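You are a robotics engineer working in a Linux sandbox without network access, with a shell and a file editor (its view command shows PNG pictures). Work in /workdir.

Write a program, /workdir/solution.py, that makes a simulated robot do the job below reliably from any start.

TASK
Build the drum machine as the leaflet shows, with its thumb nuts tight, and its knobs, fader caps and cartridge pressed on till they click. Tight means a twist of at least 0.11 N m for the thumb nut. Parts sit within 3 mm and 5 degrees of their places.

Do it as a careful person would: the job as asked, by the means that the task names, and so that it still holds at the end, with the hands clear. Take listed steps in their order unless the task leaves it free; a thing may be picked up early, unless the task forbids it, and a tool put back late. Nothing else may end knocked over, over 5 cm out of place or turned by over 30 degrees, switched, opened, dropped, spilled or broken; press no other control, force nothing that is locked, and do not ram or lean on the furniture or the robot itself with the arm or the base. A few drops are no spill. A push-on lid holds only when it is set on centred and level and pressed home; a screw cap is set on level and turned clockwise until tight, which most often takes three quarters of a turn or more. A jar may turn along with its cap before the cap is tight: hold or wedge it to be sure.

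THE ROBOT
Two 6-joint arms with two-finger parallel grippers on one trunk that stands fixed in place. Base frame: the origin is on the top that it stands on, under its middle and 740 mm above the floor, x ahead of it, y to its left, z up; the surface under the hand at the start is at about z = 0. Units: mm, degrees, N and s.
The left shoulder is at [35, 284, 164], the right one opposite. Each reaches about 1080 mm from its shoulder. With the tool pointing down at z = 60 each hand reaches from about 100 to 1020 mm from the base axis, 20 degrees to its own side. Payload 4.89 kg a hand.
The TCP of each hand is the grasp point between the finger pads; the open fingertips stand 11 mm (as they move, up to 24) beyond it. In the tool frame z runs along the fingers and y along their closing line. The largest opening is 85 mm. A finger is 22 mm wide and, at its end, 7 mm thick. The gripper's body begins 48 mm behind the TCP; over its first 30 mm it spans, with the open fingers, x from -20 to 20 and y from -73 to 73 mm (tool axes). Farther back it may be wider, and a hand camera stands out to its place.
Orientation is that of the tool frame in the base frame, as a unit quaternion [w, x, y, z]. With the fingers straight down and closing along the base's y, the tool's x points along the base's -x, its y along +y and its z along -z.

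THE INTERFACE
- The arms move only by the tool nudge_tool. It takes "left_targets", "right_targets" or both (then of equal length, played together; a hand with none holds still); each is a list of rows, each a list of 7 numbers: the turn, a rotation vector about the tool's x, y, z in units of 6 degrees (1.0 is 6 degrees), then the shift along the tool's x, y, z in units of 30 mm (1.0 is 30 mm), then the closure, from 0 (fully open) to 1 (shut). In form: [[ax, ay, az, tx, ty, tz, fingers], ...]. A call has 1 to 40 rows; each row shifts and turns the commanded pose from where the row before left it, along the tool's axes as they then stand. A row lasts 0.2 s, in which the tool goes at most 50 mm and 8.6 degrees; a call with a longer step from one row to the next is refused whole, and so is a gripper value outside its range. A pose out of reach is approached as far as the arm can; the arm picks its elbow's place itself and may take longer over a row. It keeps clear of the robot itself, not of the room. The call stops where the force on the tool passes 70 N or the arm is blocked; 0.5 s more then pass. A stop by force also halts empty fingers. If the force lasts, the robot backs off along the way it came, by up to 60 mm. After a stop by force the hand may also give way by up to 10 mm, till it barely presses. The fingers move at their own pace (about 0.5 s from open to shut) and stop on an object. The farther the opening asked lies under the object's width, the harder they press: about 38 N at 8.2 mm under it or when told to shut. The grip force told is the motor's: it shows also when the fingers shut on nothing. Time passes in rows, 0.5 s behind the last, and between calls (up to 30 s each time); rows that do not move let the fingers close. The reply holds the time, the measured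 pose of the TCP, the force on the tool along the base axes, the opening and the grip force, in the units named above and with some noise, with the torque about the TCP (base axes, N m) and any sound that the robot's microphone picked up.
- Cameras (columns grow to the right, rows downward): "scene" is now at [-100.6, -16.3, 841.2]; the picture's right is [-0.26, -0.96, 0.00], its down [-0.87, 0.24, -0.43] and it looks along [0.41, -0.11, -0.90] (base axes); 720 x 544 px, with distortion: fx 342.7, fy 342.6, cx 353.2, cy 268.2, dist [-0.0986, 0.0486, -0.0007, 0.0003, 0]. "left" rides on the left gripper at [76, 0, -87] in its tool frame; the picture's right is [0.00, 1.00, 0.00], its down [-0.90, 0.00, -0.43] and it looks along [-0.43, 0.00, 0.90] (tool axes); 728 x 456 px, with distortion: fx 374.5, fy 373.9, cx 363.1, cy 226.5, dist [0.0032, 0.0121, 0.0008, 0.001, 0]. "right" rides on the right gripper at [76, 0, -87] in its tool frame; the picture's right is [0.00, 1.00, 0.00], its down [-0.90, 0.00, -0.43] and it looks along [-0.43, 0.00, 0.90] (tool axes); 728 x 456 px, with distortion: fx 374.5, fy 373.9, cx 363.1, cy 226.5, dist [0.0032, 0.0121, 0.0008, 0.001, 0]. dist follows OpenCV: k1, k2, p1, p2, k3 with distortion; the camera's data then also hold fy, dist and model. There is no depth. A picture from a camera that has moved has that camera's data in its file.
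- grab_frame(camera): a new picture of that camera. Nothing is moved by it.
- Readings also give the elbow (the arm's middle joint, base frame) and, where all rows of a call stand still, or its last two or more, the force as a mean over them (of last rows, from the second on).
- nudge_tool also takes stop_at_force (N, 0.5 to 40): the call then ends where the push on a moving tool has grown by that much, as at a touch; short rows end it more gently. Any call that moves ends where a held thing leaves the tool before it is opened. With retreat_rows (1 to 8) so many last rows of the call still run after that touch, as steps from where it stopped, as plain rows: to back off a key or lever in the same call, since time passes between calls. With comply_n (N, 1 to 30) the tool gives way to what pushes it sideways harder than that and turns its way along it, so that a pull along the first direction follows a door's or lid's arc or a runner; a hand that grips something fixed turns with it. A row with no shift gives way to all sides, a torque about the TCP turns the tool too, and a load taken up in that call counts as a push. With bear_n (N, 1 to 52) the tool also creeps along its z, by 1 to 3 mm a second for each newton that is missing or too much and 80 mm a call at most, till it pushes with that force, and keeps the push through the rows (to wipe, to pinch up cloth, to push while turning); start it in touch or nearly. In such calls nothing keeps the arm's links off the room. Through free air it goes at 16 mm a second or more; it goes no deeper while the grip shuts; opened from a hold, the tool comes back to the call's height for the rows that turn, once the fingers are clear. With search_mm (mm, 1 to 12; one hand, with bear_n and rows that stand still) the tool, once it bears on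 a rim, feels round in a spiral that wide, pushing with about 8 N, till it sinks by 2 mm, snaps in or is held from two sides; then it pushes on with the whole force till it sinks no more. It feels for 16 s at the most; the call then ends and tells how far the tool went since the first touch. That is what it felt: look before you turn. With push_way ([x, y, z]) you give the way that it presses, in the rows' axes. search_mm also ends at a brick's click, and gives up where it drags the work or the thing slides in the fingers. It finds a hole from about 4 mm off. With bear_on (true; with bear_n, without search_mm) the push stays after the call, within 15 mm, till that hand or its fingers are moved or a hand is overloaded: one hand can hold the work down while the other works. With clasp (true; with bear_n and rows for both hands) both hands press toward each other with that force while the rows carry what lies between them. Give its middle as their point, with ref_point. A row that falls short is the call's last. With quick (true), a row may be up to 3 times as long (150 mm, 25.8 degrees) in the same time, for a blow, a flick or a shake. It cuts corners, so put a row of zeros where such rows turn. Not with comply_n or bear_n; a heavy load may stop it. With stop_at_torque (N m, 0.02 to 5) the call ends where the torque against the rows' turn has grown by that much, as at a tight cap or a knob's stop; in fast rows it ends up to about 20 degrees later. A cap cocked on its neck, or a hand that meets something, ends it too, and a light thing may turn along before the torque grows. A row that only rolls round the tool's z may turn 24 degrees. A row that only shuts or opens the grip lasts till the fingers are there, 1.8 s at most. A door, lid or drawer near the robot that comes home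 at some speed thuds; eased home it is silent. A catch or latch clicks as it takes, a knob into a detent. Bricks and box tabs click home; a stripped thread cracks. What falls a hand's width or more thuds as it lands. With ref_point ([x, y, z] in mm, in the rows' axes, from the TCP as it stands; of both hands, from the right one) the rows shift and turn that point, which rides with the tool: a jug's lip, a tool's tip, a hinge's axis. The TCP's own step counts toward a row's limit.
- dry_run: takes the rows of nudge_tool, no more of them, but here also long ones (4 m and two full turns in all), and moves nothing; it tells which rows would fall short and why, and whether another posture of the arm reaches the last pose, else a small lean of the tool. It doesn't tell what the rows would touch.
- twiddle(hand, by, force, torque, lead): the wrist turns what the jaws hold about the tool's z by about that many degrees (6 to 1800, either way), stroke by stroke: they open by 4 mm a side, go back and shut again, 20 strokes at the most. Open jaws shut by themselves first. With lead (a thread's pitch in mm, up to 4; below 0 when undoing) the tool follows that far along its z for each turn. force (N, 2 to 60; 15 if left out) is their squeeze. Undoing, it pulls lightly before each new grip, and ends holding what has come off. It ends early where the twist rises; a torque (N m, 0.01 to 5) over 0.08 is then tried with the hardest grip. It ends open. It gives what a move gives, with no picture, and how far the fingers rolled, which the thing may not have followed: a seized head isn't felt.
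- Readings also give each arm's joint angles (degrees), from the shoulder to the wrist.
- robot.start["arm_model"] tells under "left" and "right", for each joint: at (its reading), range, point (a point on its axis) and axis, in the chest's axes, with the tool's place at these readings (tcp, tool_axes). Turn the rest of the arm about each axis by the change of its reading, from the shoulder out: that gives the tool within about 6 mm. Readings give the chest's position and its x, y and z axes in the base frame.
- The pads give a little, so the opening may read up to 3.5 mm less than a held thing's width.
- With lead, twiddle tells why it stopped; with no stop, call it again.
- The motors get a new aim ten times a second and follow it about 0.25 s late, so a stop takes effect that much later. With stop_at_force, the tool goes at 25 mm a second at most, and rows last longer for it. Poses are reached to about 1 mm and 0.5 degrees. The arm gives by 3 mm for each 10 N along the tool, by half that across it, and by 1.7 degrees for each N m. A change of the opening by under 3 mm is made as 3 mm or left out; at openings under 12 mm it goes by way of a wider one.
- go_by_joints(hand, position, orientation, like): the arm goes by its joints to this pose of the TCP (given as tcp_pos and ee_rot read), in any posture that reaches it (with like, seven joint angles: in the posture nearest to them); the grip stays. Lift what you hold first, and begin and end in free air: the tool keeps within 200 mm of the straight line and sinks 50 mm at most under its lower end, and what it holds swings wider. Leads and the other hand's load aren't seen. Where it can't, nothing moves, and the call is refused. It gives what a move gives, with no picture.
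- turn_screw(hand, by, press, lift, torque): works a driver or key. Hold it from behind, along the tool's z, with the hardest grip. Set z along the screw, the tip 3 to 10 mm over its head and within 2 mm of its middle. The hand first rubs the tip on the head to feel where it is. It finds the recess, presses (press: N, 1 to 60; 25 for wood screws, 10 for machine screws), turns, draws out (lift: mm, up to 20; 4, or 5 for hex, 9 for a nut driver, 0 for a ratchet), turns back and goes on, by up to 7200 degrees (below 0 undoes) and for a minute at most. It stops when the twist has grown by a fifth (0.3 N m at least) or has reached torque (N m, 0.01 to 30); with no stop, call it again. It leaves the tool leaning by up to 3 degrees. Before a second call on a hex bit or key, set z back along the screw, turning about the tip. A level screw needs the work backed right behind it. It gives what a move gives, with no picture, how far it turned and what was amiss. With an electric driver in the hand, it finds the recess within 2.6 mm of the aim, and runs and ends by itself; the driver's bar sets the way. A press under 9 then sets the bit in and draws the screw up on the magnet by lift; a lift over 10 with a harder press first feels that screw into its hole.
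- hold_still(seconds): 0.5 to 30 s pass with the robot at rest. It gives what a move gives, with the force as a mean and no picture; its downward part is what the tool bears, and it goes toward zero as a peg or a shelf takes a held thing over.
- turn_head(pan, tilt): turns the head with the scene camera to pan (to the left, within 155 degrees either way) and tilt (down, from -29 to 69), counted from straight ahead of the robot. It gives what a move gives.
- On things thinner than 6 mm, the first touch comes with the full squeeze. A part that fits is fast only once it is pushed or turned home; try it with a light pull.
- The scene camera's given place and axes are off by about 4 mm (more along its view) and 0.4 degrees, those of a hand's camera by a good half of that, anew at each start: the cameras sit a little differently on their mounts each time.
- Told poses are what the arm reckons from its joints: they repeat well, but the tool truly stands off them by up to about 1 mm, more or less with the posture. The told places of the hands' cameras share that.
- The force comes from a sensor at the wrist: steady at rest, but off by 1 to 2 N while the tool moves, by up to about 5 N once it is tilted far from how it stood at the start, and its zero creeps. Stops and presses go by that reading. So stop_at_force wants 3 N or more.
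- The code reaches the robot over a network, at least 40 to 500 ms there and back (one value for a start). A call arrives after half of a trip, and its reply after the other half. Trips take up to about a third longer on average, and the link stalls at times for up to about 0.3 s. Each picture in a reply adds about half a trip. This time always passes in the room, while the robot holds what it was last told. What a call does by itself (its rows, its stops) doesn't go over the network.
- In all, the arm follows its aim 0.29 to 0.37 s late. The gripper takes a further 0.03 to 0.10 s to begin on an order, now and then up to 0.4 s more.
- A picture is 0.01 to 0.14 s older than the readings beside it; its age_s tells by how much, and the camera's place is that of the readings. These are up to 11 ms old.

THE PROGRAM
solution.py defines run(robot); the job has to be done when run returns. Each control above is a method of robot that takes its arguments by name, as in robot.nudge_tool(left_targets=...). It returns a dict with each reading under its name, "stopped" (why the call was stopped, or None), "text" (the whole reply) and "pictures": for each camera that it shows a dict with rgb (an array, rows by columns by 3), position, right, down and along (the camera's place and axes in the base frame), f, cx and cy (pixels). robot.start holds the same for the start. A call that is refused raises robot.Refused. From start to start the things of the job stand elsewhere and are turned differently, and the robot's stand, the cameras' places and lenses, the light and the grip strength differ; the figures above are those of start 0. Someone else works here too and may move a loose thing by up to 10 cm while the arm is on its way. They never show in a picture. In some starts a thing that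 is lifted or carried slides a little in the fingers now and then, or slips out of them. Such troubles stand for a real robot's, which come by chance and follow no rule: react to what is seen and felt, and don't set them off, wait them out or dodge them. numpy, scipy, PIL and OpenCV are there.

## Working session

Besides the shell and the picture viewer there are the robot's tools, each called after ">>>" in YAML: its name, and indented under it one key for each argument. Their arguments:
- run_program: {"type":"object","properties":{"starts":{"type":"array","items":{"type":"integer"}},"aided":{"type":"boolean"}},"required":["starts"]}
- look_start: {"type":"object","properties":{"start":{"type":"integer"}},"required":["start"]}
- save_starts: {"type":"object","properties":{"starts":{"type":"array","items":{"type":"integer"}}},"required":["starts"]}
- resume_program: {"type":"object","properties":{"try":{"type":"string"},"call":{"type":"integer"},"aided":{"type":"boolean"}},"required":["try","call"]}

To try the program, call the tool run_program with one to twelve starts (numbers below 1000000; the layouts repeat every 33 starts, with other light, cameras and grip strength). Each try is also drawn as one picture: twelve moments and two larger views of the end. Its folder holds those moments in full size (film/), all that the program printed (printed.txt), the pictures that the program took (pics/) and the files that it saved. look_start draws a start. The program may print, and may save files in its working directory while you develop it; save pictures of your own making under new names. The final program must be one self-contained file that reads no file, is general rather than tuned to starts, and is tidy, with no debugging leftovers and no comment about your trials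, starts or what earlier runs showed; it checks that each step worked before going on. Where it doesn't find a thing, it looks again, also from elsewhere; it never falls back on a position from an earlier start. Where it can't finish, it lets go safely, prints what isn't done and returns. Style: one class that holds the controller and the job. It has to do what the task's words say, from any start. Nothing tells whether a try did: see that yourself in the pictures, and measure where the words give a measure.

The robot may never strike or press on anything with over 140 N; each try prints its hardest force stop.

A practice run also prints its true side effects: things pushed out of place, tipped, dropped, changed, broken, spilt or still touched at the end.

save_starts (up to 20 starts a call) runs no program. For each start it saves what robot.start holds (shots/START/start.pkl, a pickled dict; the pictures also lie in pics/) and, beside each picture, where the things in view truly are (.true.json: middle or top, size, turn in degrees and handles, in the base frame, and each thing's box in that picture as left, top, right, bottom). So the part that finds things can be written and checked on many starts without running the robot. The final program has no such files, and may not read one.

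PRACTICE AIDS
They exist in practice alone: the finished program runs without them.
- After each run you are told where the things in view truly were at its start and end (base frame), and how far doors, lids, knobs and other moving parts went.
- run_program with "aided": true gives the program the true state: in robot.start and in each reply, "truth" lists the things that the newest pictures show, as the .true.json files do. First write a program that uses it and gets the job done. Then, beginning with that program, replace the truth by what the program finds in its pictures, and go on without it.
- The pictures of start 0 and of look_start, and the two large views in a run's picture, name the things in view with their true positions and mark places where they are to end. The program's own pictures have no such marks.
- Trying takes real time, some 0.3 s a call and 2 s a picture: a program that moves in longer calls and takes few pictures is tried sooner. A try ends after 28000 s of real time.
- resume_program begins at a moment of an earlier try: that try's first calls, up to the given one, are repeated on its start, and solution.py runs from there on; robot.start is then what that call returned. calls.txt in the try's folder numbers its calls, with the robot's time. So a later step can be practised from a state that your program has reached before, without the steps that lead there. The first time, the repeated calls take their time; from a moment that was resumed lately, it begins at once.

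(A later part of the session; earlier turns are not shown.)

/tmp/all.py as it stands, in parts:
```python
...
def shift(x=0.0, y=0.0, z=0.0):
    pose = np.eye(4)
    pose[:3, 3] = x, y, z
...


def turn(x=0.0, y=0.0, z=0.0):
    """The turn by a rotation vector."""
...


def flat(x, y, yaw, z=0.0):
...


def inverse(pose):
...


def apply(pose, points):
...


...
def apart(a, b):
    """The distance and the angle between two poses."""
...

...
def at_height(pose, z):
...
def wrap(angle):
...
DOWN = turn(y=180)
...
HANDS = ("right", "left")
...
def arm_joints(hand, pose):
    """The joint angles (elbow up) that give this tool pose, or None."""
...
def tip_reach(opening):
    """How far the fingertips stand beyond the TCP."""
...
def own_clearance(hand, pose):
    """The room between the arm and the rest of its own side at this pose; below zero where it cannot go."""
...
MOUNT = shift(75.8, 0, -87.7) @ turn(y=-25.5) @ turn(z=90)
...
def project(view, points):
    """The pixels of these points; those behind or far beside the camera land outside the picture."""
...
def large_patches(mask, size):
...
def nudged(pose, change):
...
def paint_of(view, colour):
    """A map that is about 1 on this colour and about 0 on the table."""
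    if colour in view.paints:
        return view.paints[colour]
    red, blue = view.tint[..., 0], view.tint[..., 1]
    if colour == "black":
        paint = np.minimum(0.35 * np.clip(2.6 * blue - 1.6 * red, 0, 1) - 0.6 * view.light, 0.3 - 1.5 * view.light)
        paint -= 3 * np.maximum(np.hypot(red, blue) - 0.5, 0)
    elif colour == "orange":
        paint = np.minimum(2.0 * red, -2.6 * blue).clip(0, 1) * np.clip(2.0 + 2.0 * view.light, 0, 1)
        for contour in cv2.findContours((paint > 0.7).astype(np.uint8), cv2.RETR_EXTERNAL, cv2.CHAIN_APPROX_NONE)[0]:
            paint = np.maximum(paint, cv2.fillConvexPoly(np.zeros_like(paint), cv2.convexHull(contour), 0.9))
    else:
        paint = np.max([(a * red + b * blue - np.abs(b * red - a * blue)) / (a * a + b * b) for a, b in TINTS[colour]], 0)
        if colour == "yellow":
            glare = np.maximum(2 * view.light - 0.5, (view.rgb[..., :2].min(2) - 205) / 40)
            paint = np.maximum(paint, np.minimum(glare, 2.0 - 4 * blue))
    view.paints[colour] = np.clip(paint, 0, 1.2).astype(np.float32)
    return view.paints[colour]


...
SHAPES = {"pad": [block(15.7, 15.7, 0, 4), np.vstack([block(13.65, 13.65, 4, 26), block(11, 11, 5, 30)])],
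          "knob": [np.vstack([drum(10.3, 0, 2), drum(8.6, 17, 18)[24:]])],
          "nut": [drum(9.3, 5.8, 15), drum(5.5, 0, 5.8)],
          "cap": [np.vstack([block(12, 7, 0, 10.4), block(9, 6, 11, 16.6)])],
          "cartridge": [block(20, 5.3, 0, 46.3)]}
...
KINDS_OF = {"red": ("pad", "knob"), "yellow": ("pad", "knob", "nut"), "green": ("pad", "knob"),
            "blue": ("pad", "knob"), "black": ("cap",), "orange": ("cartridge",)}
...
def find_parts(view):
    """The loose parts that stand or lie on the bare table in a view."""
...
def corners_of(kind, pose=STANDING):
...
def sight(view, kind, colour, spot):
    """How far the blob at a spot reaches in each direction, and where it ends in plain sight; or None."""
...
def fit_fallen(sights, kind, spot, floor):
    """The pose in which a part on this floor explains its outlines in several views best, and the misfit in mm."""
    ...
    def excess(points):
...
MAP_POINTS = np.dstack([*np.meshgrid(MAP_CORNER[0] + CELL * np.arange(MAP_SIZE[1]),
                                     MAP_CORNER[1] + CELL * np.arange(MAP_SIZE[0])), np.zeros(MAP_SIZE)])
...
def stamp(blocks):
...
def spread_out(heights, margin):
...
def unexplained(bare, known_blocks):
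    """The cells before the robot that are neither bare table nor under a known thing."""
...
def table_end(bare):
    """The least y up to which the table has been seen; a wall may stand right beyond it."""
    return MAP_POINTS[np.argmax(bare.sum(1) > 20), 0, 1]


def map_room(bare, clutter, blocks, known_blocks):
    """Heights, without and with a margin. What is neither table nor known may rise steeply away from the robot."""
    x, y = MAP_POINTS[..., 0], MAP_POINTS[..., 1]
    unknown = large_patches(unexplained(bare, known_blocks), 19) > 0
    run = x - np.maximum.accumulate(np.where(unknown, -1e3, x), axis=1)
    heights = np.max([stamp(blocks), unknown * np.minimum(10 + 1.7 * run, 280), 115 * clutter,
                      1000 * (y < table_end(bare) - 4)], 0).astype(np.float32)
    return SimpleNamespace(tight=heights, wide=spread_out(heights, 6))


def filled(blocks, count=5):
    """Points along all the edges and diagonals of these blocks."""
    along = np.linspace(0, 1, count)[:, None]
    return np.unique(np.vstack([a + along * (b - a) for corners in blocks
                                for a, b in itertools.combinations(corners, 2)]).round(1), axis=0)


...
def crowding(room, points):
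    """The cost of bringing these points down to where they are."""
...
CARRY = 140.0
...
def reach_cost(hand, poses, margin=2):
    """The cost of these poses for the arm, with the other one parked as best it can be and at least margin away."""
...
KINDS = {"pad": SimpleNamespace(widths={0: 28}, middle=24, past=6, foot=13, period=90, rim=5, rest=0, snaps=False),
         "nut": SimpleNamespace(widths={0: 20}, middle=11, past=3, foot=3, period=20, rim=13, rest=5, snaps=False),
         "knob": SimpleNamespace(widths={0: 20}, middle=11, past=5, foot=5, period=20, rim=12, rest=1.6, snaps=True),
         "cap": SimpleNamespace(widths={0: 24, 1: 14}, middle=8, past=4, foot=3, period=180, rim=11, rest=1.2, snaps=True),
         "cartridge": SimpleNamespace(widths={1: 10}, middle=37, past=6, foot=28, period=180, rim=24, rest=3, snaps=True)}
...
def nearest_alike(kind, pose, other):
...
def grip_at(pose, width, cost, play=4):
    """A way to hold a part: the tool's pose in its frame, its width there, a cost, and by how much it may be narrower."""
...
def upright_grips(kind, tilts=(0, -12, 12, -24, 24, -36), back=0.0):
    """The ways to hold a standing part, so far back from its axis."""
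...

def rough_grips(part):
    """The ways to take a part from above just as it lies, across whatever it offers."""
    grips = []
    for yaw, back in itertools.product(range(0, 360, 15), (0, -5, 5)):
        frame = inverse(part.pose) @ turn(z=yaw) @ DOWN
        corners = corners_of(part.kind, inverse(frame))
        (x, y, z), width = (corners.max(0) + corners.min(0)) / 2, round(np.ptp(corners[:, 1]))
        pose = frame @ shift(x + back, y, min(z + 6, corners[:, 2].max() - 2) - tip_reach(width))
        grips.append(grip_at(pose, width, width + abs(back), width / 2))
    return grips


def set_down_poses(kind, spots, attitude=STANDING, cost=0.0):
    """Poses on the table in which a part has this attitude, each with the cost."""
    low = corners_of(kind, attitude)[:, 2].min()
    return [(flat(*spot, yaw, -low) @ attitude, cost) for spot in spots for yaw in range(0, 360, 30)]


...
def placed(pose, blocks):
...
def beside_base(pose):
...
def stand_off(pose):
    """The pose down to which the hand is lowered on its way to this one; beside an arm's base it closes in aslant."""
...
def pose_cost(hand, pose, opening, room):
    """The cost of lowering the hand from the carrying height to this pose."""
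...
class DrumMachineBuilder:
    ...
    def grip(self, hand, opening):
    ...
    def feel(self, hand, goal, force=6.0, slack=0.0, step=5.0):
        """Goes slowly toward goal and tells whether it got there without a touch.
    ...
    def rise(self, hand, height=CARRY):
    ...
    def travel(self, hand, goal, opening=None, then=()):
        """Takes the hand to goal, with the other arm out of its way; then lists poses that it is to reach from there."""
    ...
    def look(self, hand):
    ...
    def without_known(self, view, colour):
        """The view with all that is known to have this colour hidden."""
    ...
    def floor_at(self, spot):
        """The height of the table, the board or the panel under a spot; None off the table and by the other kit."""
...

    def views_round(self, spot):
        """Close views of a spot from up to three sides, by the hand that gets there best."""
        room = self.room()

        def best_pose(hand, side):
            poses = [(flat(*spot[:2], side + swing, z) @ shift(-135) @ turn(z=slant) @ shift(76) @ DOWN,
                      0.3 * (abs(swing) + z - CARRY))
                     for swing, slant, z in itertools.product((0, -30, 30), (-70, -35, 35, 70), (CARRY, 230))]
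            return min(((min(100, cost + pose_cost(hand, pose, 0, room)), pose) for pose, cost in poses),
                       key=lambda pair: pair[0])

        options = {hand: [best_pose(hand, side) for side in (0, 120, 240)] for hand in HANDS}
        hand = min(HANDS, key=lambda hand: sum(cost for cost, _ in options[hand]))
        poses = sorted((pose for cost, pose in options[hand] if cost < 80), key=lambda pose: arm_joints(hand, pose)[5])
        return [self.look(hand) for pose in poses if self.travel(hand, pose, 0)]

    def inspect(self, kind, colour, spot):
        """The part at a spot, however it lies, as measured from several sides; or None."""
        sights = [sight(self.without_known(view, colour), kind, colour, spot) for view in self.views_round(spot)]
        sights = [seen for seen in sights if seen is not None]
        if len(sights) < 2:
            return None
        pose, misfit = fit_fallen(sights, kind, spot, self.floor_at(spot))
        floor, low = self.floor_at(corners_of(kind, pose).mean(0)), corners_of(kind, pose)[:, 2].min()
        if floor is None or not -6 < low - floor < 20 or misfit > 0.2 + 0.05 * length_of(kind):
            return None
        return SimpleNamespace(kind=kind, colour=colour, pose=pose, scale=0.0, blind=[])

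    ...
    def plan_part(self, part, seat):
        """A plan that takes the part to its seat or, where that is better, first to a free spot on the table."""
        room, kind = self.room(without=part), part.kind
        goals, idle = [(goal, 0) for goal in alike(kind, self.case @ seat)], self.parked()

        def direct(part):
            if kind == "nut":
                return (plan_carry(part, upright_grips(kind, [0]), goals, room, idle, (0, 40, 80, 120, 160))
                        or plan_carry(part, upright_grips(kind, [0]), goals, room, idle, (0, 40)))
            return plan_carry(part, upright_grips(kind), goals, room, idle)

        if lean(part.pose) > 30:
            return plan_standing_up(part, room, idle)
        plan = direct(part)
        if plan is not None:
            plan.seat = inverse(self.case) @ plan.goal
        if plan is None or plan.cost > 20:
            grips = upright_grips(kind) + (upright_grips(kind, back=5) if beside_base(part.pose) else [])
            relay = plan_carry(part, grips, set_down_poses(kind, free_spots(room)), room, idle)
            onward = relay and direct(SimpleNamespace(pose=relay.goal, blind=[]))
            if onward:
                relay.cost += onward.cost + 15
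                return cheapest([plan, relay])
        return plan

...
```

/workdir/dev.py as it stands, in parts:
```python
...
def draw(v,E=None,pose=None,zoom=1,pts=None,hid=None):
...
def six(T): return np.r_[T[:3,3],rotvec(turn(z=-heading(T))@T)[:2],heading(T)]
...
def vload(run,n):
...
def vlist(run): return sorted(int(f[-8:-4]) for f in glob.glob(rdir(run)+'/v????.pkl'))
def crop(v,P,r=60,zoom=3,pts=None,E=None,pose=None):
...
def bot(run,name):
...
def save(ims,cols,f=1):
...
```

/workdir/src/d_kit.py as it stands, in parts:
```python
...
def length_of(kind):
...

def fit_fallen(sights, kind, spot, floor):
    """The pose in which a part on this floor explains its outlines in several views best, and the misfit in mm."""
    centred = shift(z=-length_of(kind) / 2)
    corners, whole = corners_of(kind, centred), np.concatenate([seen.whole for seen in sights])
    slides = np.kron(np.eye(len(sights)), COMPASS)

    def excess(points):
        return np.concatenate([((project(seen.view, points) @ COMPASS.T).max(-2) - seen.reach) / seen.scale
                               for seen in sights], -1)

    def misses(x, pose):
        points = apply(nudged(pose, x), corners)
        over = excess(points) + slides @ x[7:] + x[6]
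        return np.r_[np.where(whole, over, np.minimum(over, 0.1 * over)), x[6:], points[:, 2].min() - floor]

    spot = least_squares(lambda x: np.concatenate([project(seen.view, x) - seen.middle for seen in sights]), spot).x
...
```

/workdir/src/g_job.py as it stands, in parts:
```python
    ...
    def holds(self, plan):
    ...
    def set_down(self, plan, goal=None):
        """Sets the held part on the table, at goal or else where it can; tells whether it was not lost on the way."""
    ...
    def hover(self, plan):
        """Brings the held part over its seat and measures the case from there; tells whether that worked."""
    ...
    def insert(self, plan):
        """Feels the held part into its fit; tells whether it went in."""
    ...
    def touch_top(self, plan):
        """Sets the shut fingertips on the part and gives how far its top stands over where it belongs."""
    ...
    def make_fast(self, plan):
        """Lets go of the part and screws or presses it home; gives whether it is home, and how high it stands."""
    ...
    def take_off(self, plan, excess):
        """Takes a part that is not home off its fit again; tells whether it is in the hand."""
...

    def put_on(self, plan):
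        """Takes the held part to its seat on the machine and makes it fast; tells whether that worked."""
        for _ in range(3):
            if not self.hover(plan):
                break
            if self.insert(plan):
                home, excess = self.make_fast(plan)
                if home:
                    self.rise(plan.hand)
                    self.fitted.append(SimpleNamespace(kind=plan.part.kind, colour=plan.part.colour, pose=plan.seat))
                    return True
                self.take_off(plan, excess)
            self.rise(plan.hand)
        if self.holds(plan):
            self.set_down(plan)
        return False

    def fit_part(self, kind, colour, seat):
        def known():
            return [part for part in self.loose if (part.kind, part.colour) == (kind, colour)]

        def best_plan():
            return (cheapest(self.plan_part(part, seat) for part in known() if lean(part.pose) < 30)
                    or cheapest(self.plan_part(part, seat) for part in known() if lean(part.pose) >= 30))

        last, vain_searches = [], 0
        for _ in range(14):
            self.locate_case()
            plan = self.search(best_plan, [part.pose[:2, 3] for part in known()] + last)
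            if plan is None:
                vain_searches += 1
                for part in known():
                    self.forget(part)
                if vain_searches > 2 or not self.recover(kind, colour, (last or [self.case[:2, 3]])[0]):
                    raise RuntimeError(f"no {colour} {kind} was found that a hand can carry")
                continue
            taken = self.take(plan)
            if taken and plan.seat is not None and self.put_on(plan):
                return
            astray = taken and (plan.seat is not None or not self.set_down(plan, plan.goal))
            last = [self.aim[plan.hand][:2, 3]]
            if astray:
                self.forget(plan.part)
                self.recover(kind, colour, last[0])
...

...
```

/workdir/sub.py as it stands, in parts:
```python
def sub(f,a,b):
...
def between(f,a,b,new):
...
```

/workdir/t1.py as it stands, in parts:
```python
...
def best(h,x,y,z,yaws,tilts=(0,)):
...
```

View /workdir/view/a.png

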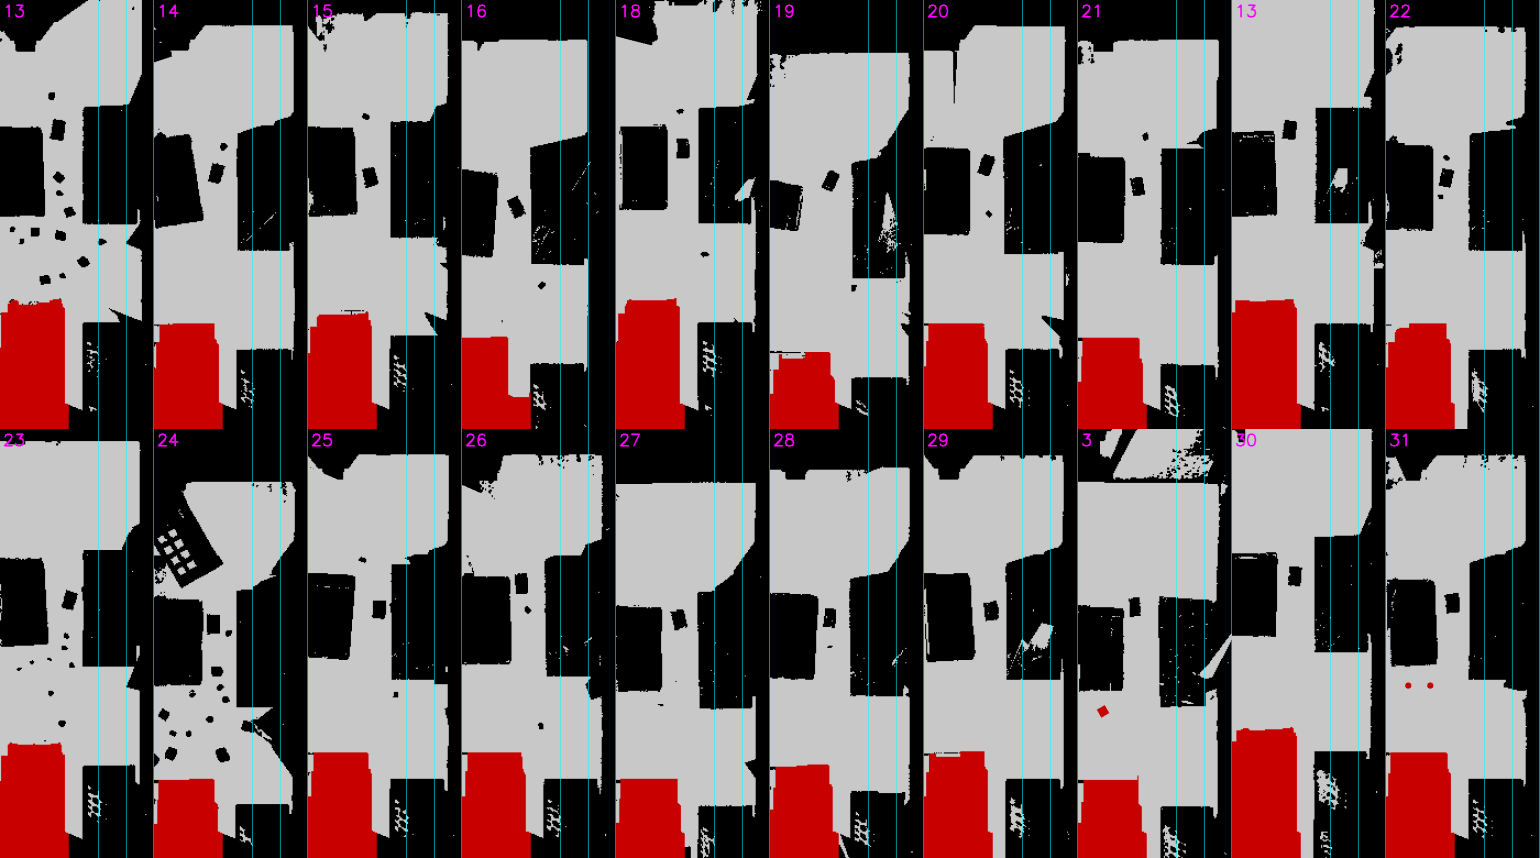

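```bash
cd /workdir && cat > s1.py <<'E'
from dev import *
def redo(run,st,a,b_,kind,colour,spot):
    b=bot(run,st);spot=np.array(spot);S=[];ims=[]
    for n in vlist(run):
        if a<n<=b_:
            v=vload(run,n);b.case=v.case;b.panel=v.panel;b.loose=v.loose;b.fitted=v.fitted
            S.append(sight(b.without_known(v,colour),kind,colour,spot));ims.append(v)
    print(run,[s is not None and s.whole.sum() for s in S],[(p.kind,p.colour,p.pose[:2,3]) for p in b.loose if p.colour==colour])
    S=[s for s in S if s];pose=None
    if len(S)>1:
        pose,mis=fit_fallen(S,kind,spot,b.floor_at(spot));c=corners_of(kind,pose)
        print('  floor',b.floor_at(spot),b.floor_at(c.mean(0)),'low',c[:,2].min(),'misfit',mis,'tilt',np.degrees(np.arccos(pose[2,2])),c.mean(0))
    return [cv2.resize(crop(v,spot,80,2,pts=None if pose is None else project(v,filled(placed(pose,SHAPES[kind]),12))),(300,300)) for v in ims]
if __name__=='__main__':
  ims=redo('035_start3','17',891,897,'knob','blue',[410.6,-3.2,9])
  ims+=redo('035_start31','20',946,952,'cartridge','orange',[500,-370.9,9])
  ims+=redo('035_start31','20',962,968,'cartridge','orange',[523.6,-362.5,9])
  ims+=redo('035_start30','20',806,812,'cartridge','orange',[364.8,-385,45])
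  save(ims,3,1)
E
cp s1.py redo.py; python3 s1.py; awk '/#946-952/,/#962-968/' runs/035_start31/log.txt | cut -c1-180
```

```text
035_start3 [np.int64(20), np.int64(20), np.int64(20)] []
  floor 0.0 0.0 low -0.6620123142131886 misfit 1.8471621076191642 tilt 27.589712664742223 [407.71  -3.49  10.  ]
035_start31 [np.int64(20), np.int64(20), np.int64(20)] []
  floor 0.0 0.0 low -0.009101679934673257 misfit 2.250648520405133 tilt 88.78774952826744 [ 504.38 -367.01   11.91]
035_start31 [np.int64(20), np.int64(20), np.int64(20)] []
  floor 0.0 0.0 low -22.97458499273606 misfit 5.129781865827297 tilt 174.94850819932043 [ 526.62 -354.49    1.05]
035_start30 [np.int64(20), False, np.int64(20)] []
  floor 37.0 37.0 low 28.898219069813322 misfit 2.118264981569204 tilt 110.22836377857377 [ 355.61 -382.96   55.97]
  !inspect #946-952 orange cartridge [ 500.  -370.9    9. ] (array([ 504.1, -367. ,   11.9]), 'tilt 90 low -0.1') []
   .953 nudge r  [501.4, -376.4, 140.0] F [-1.2, 0.0, 0.2] w 52.9  
   .954 nudge r  [500.9, -376.5, 114.9] F [-0.5, 0.4, 0.5] w 52.9  
   .955 nudge r {'stop_at_force': 6.8} [501.7, -376.2, 29.9] F [-1.7, 0.8, 3.8] w 52.9  
   .956 nudge r  [501.5, -376.5, 31.8] F [-0.8, -0.6, 7.4] w 0.0  
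   .957 nudge r  [501.5, -376.4, 31.8] F [-1.1, 0.0, 7.7] w 0.0  
  !LOST #957 0.0 [ 501.5 -376.4   31.8  -20.3    0.   108.5]
   .958 nudge r  [501.3, -376.4, 31.9] F [-0.8, -0.2, 0.6] w 52.1  
   .959 nudge r  [501.3, -376.4, 31.9] F [-0.6, -0.4, 0.8] w 52.1  
   .960 nudge r  [501.4, -376.4, 139.9] F [-1.0, -0.3, 0.4] w 52.1  
  !pick_up #960 right False w 52.1 40 cost 39 lean 20 -> 70 goal tilt 20
   .961 nudge r  [391.7, -376.3, 330.2] F [-0.5, 0.4, 0.3] w 0.0  
   .962 look r
   .963 nudge r  [516.7, -232.5, 139.9] F [-1.4, 0.1, 1.0] w 0.0  
   .964 look r
   .965 nudge r  [415.2, -434.0, 139.5] F [-1.2, 0.0, 0.8] w 0.0  
   .966 look r
   .967 nudge r  [517.0, -493.2, 139.2] F [-1.1, 0.5, 0.1] w 0.0  
   .968 look r
  !inspect #962-968 orange cartridge [ 523.6 -362.5    9. ] None []
```

View /workdir/view/a.png

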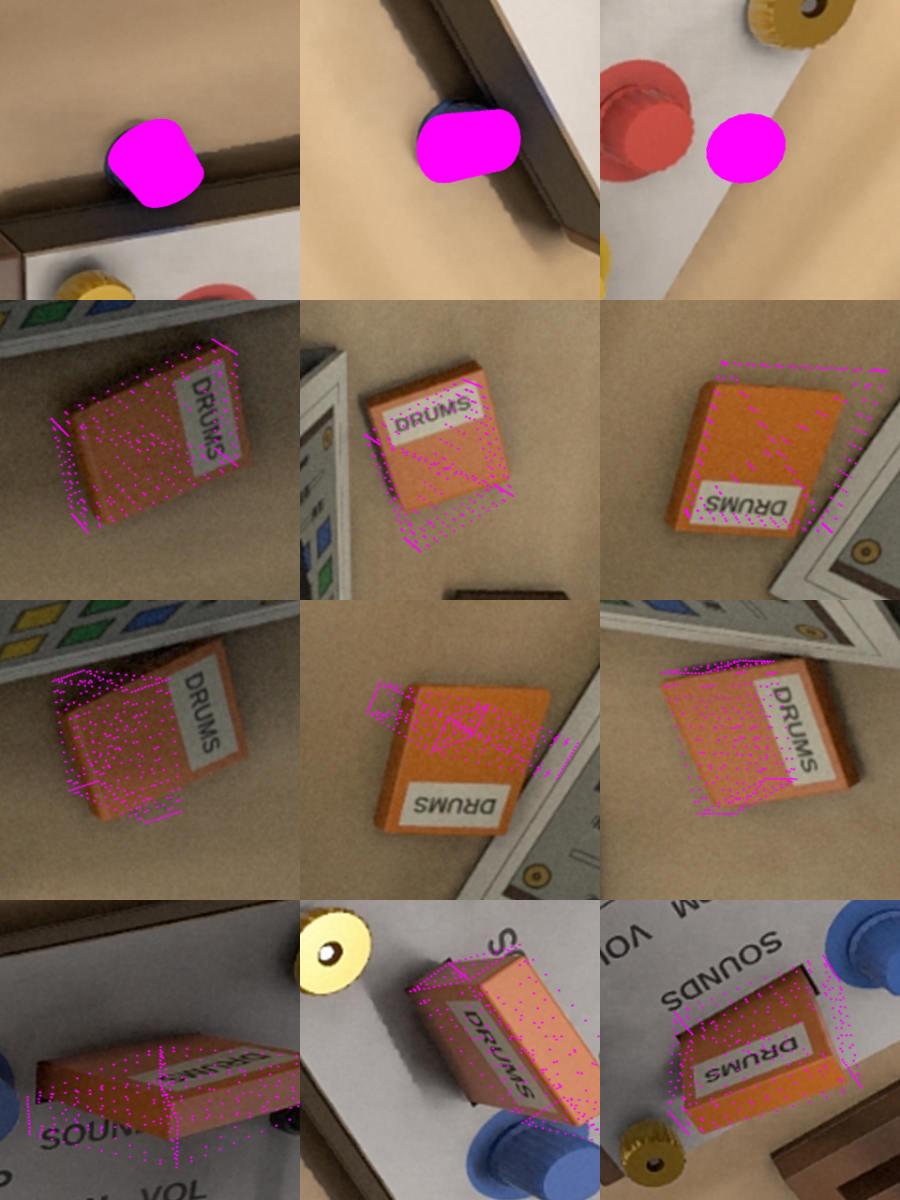

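```bash
cd /workdir && cat > s1.py <<'E'
from dev import *
ims=[]
for run,ns,spot in (('035_start31',(948,950,952,964,966,968),[510,-365,5]),('035_start30',(808,810,812),[360,-385,50]),('035_start3',(1104,1106,1108),[361,-184,50])):
    for n in ns:
        v=vload(run,n);c=project(v,spot).astype(int);s=np.s_[max(c[1]-80,0):c[1]+80,max(c[0]-80,0):c[0]+80]
        g=lambda a:np.dstack([np.clip(a[s]*200,0,255).astype(np.uint8)]*3)
        ims+=[draw(v)[s],g(paint_of(v,'orange')),g(2*v.tint[...,0]),g(.5-v.tint[...,1])]
        print(n,v.tint[c[1],c[0]],v.light[c[1],c[0]])
save(ims,8,1)
E
python3 s1.py
```

```text
948 [ 0.42 -0.18] 0.12095451
950 [ 0.4  -0.21] 0.34927273
952 [ 0.53 -0.78] 0.39033508
964 [ 0.43 -0.17] 0.10784292
966 [ 0.58 -0.85] -0.047534943
968 [ 0.39 -0.15] 0.27878618
808 [-0.1   0.13] -0.28043318
810 [-0.11  0.17] -0.0928874
812 [-0.11  0.15] -0.008789539
1104 [ 0.45 -0.19] -0.462224
1106 [-0.14  0.18] -0.10918188
1108 [-0.16  0.19] 0.044710636
```

View /workdir/view/a.png

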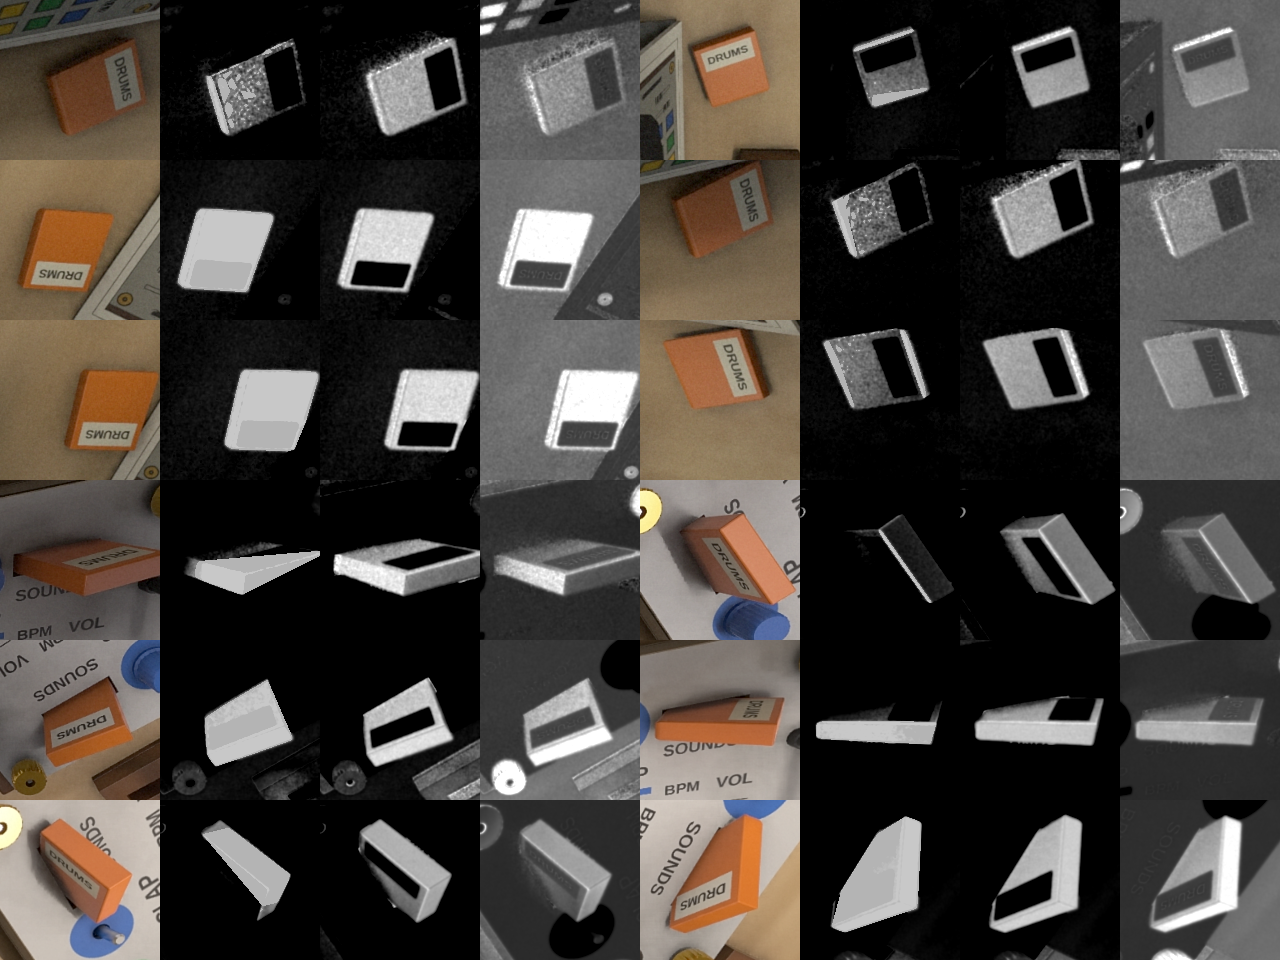

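```bash
cd /workdir && cp -r src src_v4 && cat sub.py && cat > s1.py <<'E'
from sub import *
sub('c','''        paint = np.minimum(2.0 * red, -2.6 * blue).clip(0, 1) * np.clip(2.0 + 2.0 * view.light, 0, 1)
''','''        paint = np.minimum(2.0 * red, -2.6 * blue).clip(0, 1) * np.clip(2.0 + 2.0 * view.light, 0, 1)
        paint = np.maximum(paint, np.min([2.2 * red, 0.7 - 6 * blue, 1.2 + 2.5 * view.light], 0).clip(0, 1))
''')
sub('e','''    return MAP_POINTS[np.argmax(bare.sum(1) > 20), 0, 1]
''','''    counts = bare.sum(1)
    return MAP_POINTS[np.flatnonzero(np.r_[True, counts[:counts.argmax()] <= 20])[-1], 0, 1]
''')
between('e','def map_room(','def filled(','''def map_room(bare, clutter, blocks, known_blocks):
    """Heights, without and with a margin.

    What is neither table nor known may rise steeply away from the robot, as the leaflets do up to the wall behind them."""
    x, y = MAP_POINTS[..., 0], MAP_POINTS[..., 1]
    unknown = large_patches(unexplained(bare, known_blocks), 19) > 0
    unknown |= np.maximum.accumulate(unknown & (x > 520), axis=1)
    run = x - np.maximum.accumulate(np.where(unknown, -1e3, x), axis=1)
    walls = (y < table_end(bare) - 4) | (unknown & (x > 690))
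    heights = np.max([stamp(blocks), unknown * np.minimum(10 + 1.7 * run, 280), 115 * clutter, 1000 * walls], 0)
    return SimpleNamespace(tight=heights.astype(np.float32), wide=spread_out(heights.astype(np.float32), 6))


''')
between('e','def rough_grips(','def set_down_poses(','''def rough_grips(part):
    """The ways to take a part from above just as it lies, across whatever it offers."""
    grips = []
    for yaw in range(0, 360, 15):
        frame = inverse(part.pose) @ turn(z=yaw) @ DOWN
        corners = corners_of(part.kind, inverse(frame))
        (x, y, z), width = (corners.max(0) + corners.min(0)) / 2, round(np.ptp(corners[:, 1]))
        for back, tilt in ((0, 0), (-5, 0), (5, 0), (0, -18), (0, 18), (0, -32), (0, 32)):
            past = min(6, np.ptp(corners[:, 2]) / 2 - 2 - 11 * np.sin(np.radians(abs(tilt))))
            pose = frame @ shift(x + back, y, z) @ turn(y=tilt) @ shift(z=past - tip_reach(width))
            grips.append(grip_at(pose, width, width + abs(back) + 0.4 * abs(tilt), width / 2))
    return grips


''')
between('f','    def views_round(','    def inspect(','''    def views_round(self, spot):
        """Close and clear views of a spot from three sides, by the hand that gets there best."""
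        room = self.room()
        wary = SimpleNamespace(tight=spread_out(room.tight, 25), wide=spread_out(room.tight, 40))

        def sides_for(hand):
            options, chosen = [], []
            for side, slant, z in itertools.product(range(0, 360, 30), (-70, -35, 35, 70), (CARRY, 230)):
                pose = flat(*spot[:2], side, z) @ shift(-135) @ turn(z=slant) @ shift(76) @ DOWN
                in_the_way = crowding(room, np.linspace(spot, apply(pose, MOUNT[:3, 3]), 40)[2:])
                options.append((pose_cost(hand, pose, 0, wary) + min(in_the_way, 80) + 0.3 * (z - CARRY), side, pose))
            for _ in range(3):
                chosen.append(min(options, key=lambda option: option[0]))
                options = [(cost + max(0, 100 - abs(wrap(side - chosen[-1][1]))), side, pose) for cost, side, pose in options]
            return sum(cost for cost, _, _ in chosen), hand, [pose for cost, _, pose in chosen if cost < 120]

        _, hand, poses = min(map(sides_for, HANDS))
        poses.sort(key=lambda pose: arm_joints(hand, pose)[5])
        return [self.look(hand) for pose in poses if self.travel(hand, pose, 0)]

''')
sub('g','''upright_grips(kind) + (upright_grips(kind, back=5) if beside_base(part.pose) else [])''','''upright_grips(kind) + upright_grips(kind, (-12, 12, -24, 24, -36), 5)''')
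E
python3 s1.py; cat > s2.py <<'E'
from dev import *
b=bot('035_start30','19');part=[p for p in b.loose if p.kind=='cap'][0]
t=time.time();plan=b.plan_part(part,flat(103,-20,90,38));print(time.time()-t,plan.hand,plan.cost,plan.pick_cost,plan.width,six(part.pose@plan.grip@DOWN),six(plan.goal))
print([own_clearance(plan.hand,T) for T in (part.pose@plan.grip,stand_off(part.pose@plan.grip))],reach_cost(plan.hand,[part.pose@plan.grip],-6))
room=b.room(part)
for g in rough_grips(part):
    for h in HANDS:
        c=pose_cost(h,part.pose@g.pose,g.width+12,room)
        if c<70: print(h,g.width,round(g.cost),round(c),six(part.pose@g.pose@DOWN))
E
python3 s2.py
```

```text
def sub(f,a,b):
    f='/workdir/src/'+[x for x in __import__('os').listdir('/workdir/src') if x.startswith(f+'_')][0]
    s=open(f).read();assert s.count(a)==1,(f,s.count(a),a);open(f,'w').write(s.replace(a,b))
def between(f,a,b,new):
    f='/workdir/src/'+[x for x in __import__('os').listdir('/workdir/src') if x.startswith(f+'_')][0]
    s=open(f).read();assert s.count(a)==1,(f,s.count(a),a);i=s.index(a);j=s.index(b,i+1) if b else len(s);open(f,'w').write(s[:i]+new+s[j:])
3.970545768737793 left 63.19760875865274 2.9409860476390577 23 [ 181.21 -367.24   28.58    0.    -18.   -165.  ] [330.   -70.     7.    90.     0.    22.21]
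[np.float64(81.81790508279795), np.float64(87.39206113374428)] 2.9409860476390577
left 19 32 5 [ 187.25 -369.72   28.45   -0.     32.     -0.  ]
right 23 36 17 [ 187.3  -365.61   28.31    0.     32.     15.  ]
left 23 36 3 [ 187.3  -365.61   28.31    0.     32.     15.  ]
right 26 39 13 [ 185.44 -361.93   28.16   -0.     32.     30.  ]
left 26 39 8 [ 185.44 -361.93   28.16   -0.     32.     30.  ]
right 27 40 18 [ 182.55 -359.12   28.1    -0.     32.     45.  ]
left 27 40 13 [ 182.55 -359.12   28.1    -0.     32.     45.  ]
right 26 39 28 [ 179.31 -357.4    28.16    0.     32.     60.  ]
left 26 39 20 [ 179.31 -357.4    28.16    0.     32.     60.  ]
left 25 32 48 [ 174.91 -362.9    28.47   -0.     18.     75.  ]
left 25 38 26 [ 176.53 -356.84   28.21   -0.     32.     75.  ]
left 25 38 46 [ 173.85 -356.47   28.21   -0.     32.     90.  ]
left 19 26 56 [ 179.93 -371.47   28.75    0.    -18.    165.  ]
left 19 26 9 [ 180.91 -369.72   28.75    0.    -18.    180.  ]
right 19 32 40 [ 187.25 -369.72   28.45    0.    -32.    180.  ]
left 19 32 34 [ 187.25 -369.72   28.45    0.    -32.    180.  ]
left 23 28 54 [ 179.27 -367.76   26.29    0.     -0.   -165.  ]
left 23 30 3 [ 181.21 -367.24   28.58    0.    -18.   -165.  ]
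left 23 36 70 [ 187.3  -365.61   28.31   -0.    -32.   -165.  ]
left 26 33 2 [ 180.02 -365.06   28.41    0.    -18.   -150.  ]
left 27 34 8 [ 178.13 -363.53   28.35    0.    -18.   -135.  ]
left 26 33 17 [ 176.18 -362.82   28.41    0.    -18.   -120.  ]
left 25 32 48 [ 174.91 -362.9    28.47    0.    -18.   -105.  ]
left 25 38 52 [ 176.53 -356.84   28.21    0.    -32.   -105.  ]
left 25 38 46 [ 173.85 -356.47   28.21   -0.    -32.    -90.  ]
left 19 26 49 [ 179.93 -371.47   28.75   -0.     18.    -15.  ]
left 19 32 15 [ 186.05 -373.11   28.45    0.     32.    -15.  ]
```

```bash
cd /workdir && cat > s1.py <<'E'
from sub import *
between('e','def rough_grips(','def set_down_poses(','''def rough_grips(part):
    """The ways to take a part from above just as it lies, best across its narrowest."""
    spans = [np.ptp(corners_of(part.kind, turn(z=-yaw) @ part.pose)[:, 1]) for yaw in range(180)]
    grips = []
    for yaw in np.argmin(spans) + np.arange(0, 360, 15):
        frame = inverse(part.pose) @ turn(z=yaw) @ DOWN
        corners = corners_of(part.kind, inverse(frame))
        middle, width = (corners.max(0) + corners.min(0)) / 2, round(spans[yaw % 180])
        for back, tilt in ((0, 0), (-5, 0), (5, 0), (0, -18), (0, 18), (0, -32), (0, 32)):
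            past = min(6, np.ptp(corners[:, 2]) / 2 - 2 - 11 * np.sin(np.radians(abs(tilt))))
            pose = frame @ shift(*middle) @ shift(back) @ turn(y=tilt) @ shift(z=past - tip_reach(width))
            grips.append(grip_at(pose, width, 15 + 1.5 * (width - min(spans)) + abs(back) + 0.4 * abs(tilt), width / 2))
    return grips


''')
E
python3 s1.py; python3 s2.py | head -8; cat > s1.py <<'E'
from dev import *
# regression of the orange paint on stored views
import importlib,types
old={};exec(''.join(open(f).read() for f in sorted(glob.glob('src_v4/[a-g]_*.py'))),old)
runs=sorted(glob.glob('runs/03[235]_*'))+sorted(glob.glob('runs/028_*'))
K=dict(KINDS_OF);KINDS_OF.clear();KINDS_OF['orange']=('cartridge',);old['KINDS_OF']=dict(KINDS_OF)
for r in runs:
    r=r[5:];L=vlist(r);out=[];d=[]
    for n in L[:9]+L[-4:]:
        v=vload(r,n);a=[p for p in old['find_parts'](v) if p.merit>.45];v.paints={};b=[p for p in find_parts(v) if p.merit>.45]
        if len(a)!=len(b): out.append((n,[(p.pose[:2,3].round(),round(p.merit,2)) for p in a],[(p.pose[:2,3].round(),round(p.merit,2)) for p in b]))
        else: d+=[(round(apart(p.pose,nearest_alike('cartridge',q.pose,p.pose))[0],1),round(q.merit-p.merit,2)) for p,q in zip(a,b)]
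    print(r,[(float(x),float(y)) for x,y in d],out)
E
python3 s1.py | sed 's/np.float64//g;s/array//g' | cut -c1-330
```

```text
3.436903715133667 left 64.79398668209654 6.0512129276661 21 [ 181.16 -368.59   28.67    0.    -18.   -173.  ] [330.   -70.     7.    90.     0.    22.21]
[np.float64(77.94561779446434), np.float64(82.93037683567258)] 6.0512129276661
left 17 23 12 [ 180.43 -370.9    28.8     0.    -18.    172.  ]
right 17 28 42 [ 186.72 -371.79   28.5     0.    -32.    172.  ]
left 17 28 32 [ 186.72 -371.79   28.5     0.    -32.    172.  ]
left 21 29 6 [ 181.16 -368.59   28.67    0.    -18.   -173.  ]
right 21 34 61 [ 187.43 -367.82   28.39   -0.    -32.   -173.  ]
left 21 34 56 [ 187.43 -367.82   28.39   -0.    -32.   -173.  ]
032_start13 [(1.4, -0.02), (0.1, -0.02)] []
032_start14 [(0.1, -0.0), (0.5, 0.03)] [(23, [(([ 466., -269.]), (0.48))], [])]
032_start15 [(0.1, 0.02), (0.1, 0.02), (0.0, -0.05), (0.4, 0.01)] []
032_start16 [(0.5, 0.13), (0.3, -0.01), (0.1, 0.01), (0.1, 0.02)] []
032_start18 [(0.6, -0.03), (0.6, 0.08)] []
032_start19 [(0.3, 0.08), (0.1, 0.04)] []
032_start20 [(0.0, 0.05), (0.1, -0.03), (0.1, -0.01), (0.4, 0.01)] []
032_start21 [(0.4, -0.03), (0.1, -0.04), (0.4, 0.12)] []
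033_start13 [(0.3, 0.09), (0.3, -0.03), (0.4, 0.02)] []
033_start22 [(0.2, 0.02), (0.1, 0.0), (0.2, 0.16)] []
033_start23 [(0.1, -0.0), (0.1, -0.04)] [(19, [], [(([ 493., -281.]), (0.48))])]
033_start24 [(0.1, -0.0), (0.2, -0.02), (0.2, 0.03), (0.1, -0.01), (0.0, -0.0), (0.1, 0.03)] []
033_start25 [(0.1, -0.02), (0.4, -0.05), (0.6, 0.12)] []
033_start26 [(0.1, 0.0), (0.1, -0.0), (0.2, 0.04)] [(476, [(([ 451., -335.]), (0.5))], [])]
033_start27 [(0.5, -0.06), (0.3, -0.0), (0.2, -0.02), (0.1, 0.02)] []
033_start28 [(1.0, -0.02), (0.1, -0.0), (0.2, -0.07), (0.3, 0.1)] []
035_start29 [(0.1, -0.0), (0.1, -0.01), (0.1, -0.01)] []
035_start3 [(0.1, 0.02), (0.2, 0.06)] []
035_start30 [(0.1, 0.0), (0.1, 0.01)] []
035_start31 [(0.1, 0.04)] []
028_start0 [(0.1, -0.0), (0.1, 0.07)] [(13, [(([ 467., -204.]), (0.68))], [])]
028_start1 [(0.1, 0.02), (0.2, -0.02), (0.4, 0.03), (0.1, 0.04)] []
028_start10 [(0.4, -0.01), (0.3, -0.06), (0.4, -0.03)] []
028_start11 [(0.2, 0.12), (0.6, 0.09)] []
028_start12 [(0.2, 0.06), (0.1, 0.04), (0.1, 0.03), (0.3, 0.11)] []
028_start17 [(0.2, -0.01)] [(21, [(([ 457., -236.]), (0.48))], [])]
028_start4 [(0.0, -0.0), (2.0, 0.04)] []
028_start6 [(0.2, -0.01), (0.2, -0.0), (0.1, 0.04), (0.7, 0.08)] []
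```

```bash
cd /workdir && cat > s1.py <<'E'
from sub import *
sub('d','''def fit_fallen(sights, kind, spot, floor):
    """The pose in which a part on this floor explains its outlines in several views best, and the misfit in mm."""
''','''def fit_fallen(sights, kind, spot, floor, depth=0.0):
    """The pose in which a part explains its outlines in several views best, and the misfit in mm.

    It rests on the floor or sticks in it, up to this depth."""
''')
sub('d','''        points = apply(nudged(pose, x), corners)
        over = excess(points) + slides @ x[7:] + x[6]
        return np.r_[np.where(whole, over, np.minimum(over, 0.1 * over)), x[6:], points[:, 2].min() - floor]
''','''        points = apply(nudged(pose, x), corners)
        over, low = excess(part_above(points, floor) if depth else points) + slides @ x[7:] + x[6], points[:, 2].min()
        return np.r_[np.where(whole, over, np.minimum(over, 0.1 * over)), x[6:], low - np.clip(low, floor - depth, floor)]
''')
sub('d','''def fit_fallen(''','''def part_above(corners, level):
    """Points that span what a convex block has above a level."""
    start, end = corners[:, None], corners[None]
    share = np.maximum(level - start[..., 2:], 0) / np.maximum(end[..., 2:] - start[..., 2:], 1e-6)
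    return np.where(share < 1, start + share * (end - start), corners[corners[:, 2].argmax()]).reshape(-1, 3)


def fit_fallen(''')
E
python3 s1.py; sed -i 's/fit_fallen(S,kind,spot,b.floor_at(spot))/fit_fallen(S,kind,spot,b.floor_at(spot),24*(spot[2]>30))/' redo.py; cat > s2.py <<'E'
from redo import *
ims=redo('035_start31','20',946,952,'cartridge','orange',[500,-370.9,9])
ims+=redo('035_start31','20',962,968,'cartridge','orange',[523.6,-362.5,9])
ims+=redo('035_start30','20',806,812,'cartridge','orange',[364.8,-385,45])
ims+=redo('035_start3','20',1102,1108,'cartridge','orange',[361,-184,45])
v=vload('035_start29',926)
ims+=redo('035_start29','20',924,930,'cartridge','orange',apply(v.case,[84,50,45]))
v=vload('028_start0',13);ims+=[cv2.resize(crop(v,[467,-204,30],50,3),(300,300))];v.rgb=np.dstack([paint_of(v,'orange')*200]*3);ims+=[cv2.resize(crop(v,[467,-204,30],50,3),(300,300))]
save(ims,6,.85)
E
python3 s2.py
```

```text
035_start31 [np.int64(20), np.int64(20), np.int64(20)] []
  floor 0.0 0.0 low -1.1497611044546039 misfit 0.4380360209130131 tilt 89.54533863677129 [ 503.06 -373.66    5.41]
035_start31 [np.int64(20), np.int64(20), np.int64(20)] []
  floor 0.0 0.0 low -0.7525264220910373 misfit 0.5519203026982327 tilt 88.88169008071937 [ 527.77 -363.96    5.42]
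035_start30 [np.int64(20), np.int64(20), np.int64(20)] []
  floor 37.0 37.0 low 17.069953907796936 misfit 1.2520053166025091 tilt 166.14235859814423 [ 354.21 -381.56   44.49]
035_start3 [np.int64(20), np.int64(20), np.int64(20)] []
  floor 37.0 37.0 low 15.914478613581164 misfit 1.0884729207678567 tilt 52.10311593342119 [ 358.64 -184.24   46.08]
035_start29 [np.int64(20), np.int64(20), np.int64(20)] []
  floor 37.0 37.0 low 16.648584724421127 misfit 0.9380586493295671 tilt 17.346430569903635 [ 361.4  -297.34   44.91]
```

View /workdir/view/a.png

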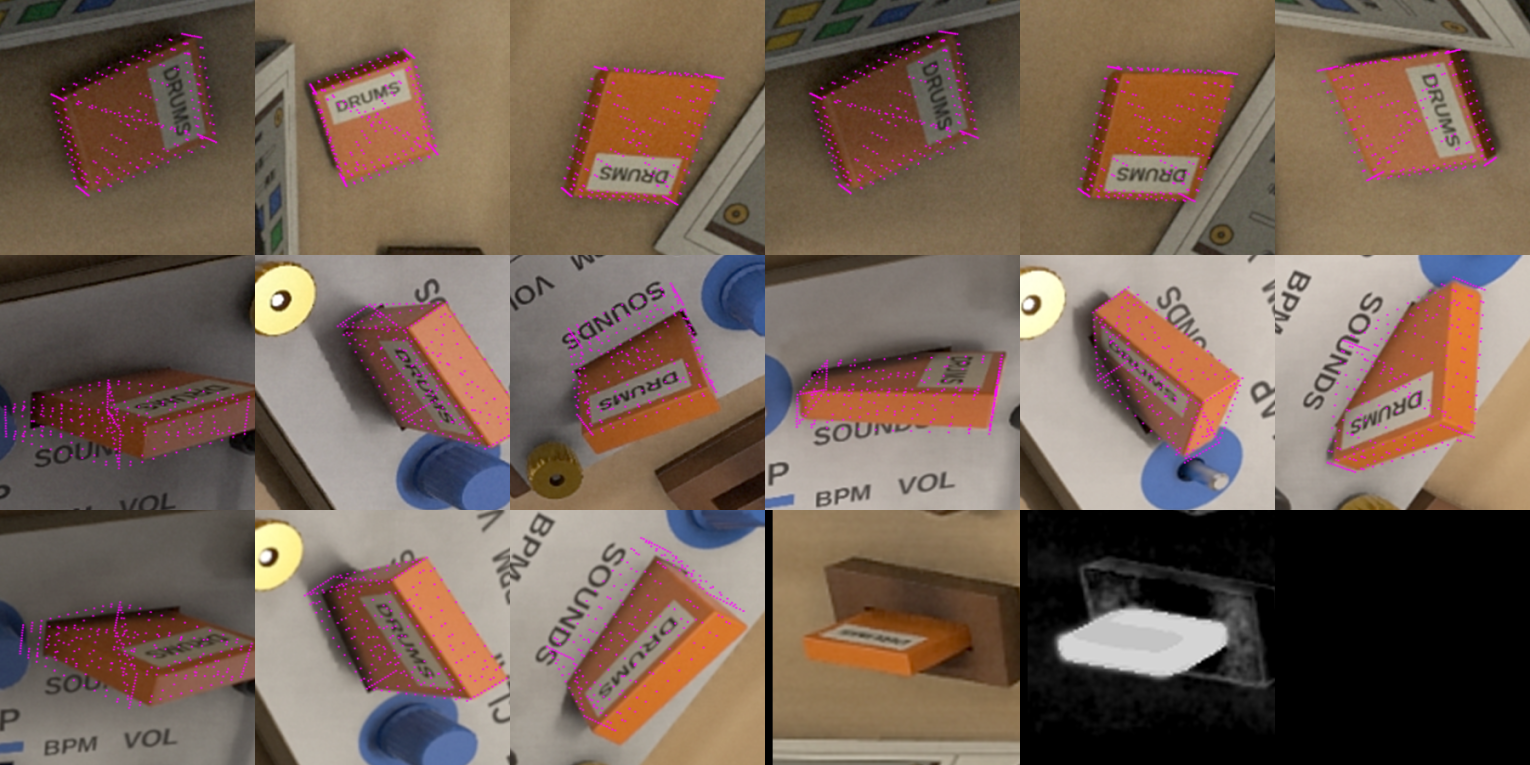

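```bash
cd /workdir && cp src_v4/d_kit.py src/d_kit.py && sed -i 's/,24\*(spot\[2\]>30))/)/' redo.py && cat > s1.py <<'E'
from sub import *
between('g','    def put_on(','    def fit_part(','''    def fell_on_seat(self, plan):
        """Feels whether a part that has slipped out right over its seat has dropped onto it."""
        hand, kind, seat = plan.hand, plan.part.kind, self.case @ plan.seat
        if self.holds(plan) or np.linalg.norm((self.aim[hand] - seat @ plan.grip)[:2, 3]) > 15:
            return False
        self.feel(hand, at_height(self.aim[hand], seat[2, 3] + length_of(kind) + tip_reach(0) + 15), 4)
        return self.touch_top(plan) > KINDS[kind].rest - 4.5

    def put_on(self, plan):
        """Takes the held part to its seat on the machine and makes it fast; tells whether that worked."""
        for _ in range(3):
            placed_well = self.hover(plan) and self.insert(plan)
            fell = not placed_well and self.fell_on_seat(plan)
            if placed_well or fell:
                home, excess = self.make_fast(plan)
                if home:
                    self.rise(plan.hand)
                    self.fitted.append(SimpleNamespace(kind=plan.part.kind, colour=plan.part.colour, pose=plan.seat))
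                    return True
                self.take_off(plan, excess)
            self.rise(plan.hand)
            if fell or not self.holds(plan):
                break
        if self.holds(plan):
            self.set_down(plan)
        return False

''')
E
python3 s1.py; grep -n 'def touch_top' -A12 src/g_job.py; grep -h 'fast #' runs/03[235]*/log.txt | awk '{print $3,$5}' | sort | awk '{n[$1]++; if(!($1 in lo)||$2<lo[$1])lo[$1]=$2; if(!($1 in hi)||$2>hi[$1])hi[$1]=$2} END{for(k in n)print k,n[k],lo[k],hi[k]}'
```

```text
191:    def touch_top(self, plan):
192-        """Sets the shut fingertips on the part and gives how far its top stands over where it belongs."""
193-        hand, top = plan.hand, length_of(plan.part.kind)
194-        pose = self.aim[hand].copy()
195-        pose[:3, 3] = apply(self.case @ plan.seat, [0, 0, top]) - tip_reach(0) * pose[:3, 2]
196-        pose = raised(pose, 11 * np.sin(np.radians(lean(pose))))
197-        self.move(hand, [at_height(self.aim[hand], pose[2, 3] + 22), raised(pose, 20)], step=15.0)
198-        self.grip(hand, 0)
199-        self.feel(hand, raised(pose, -6), 4, slack=8)
200-        return self.tool(hand)[2, 3] - pose[2, 3]
201-
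202-    def make_fast(self, plan):
203-        """Lets go of the part and screws or presses it home; gives whether it is home, and how high it stands."""
cap 33 -0.5 0.9
pad 158 -1.5 0.5
nut 71 -1.8 0.5
cartridge 13 -0.6 0.6
knob 66 -1.2 0.6
```

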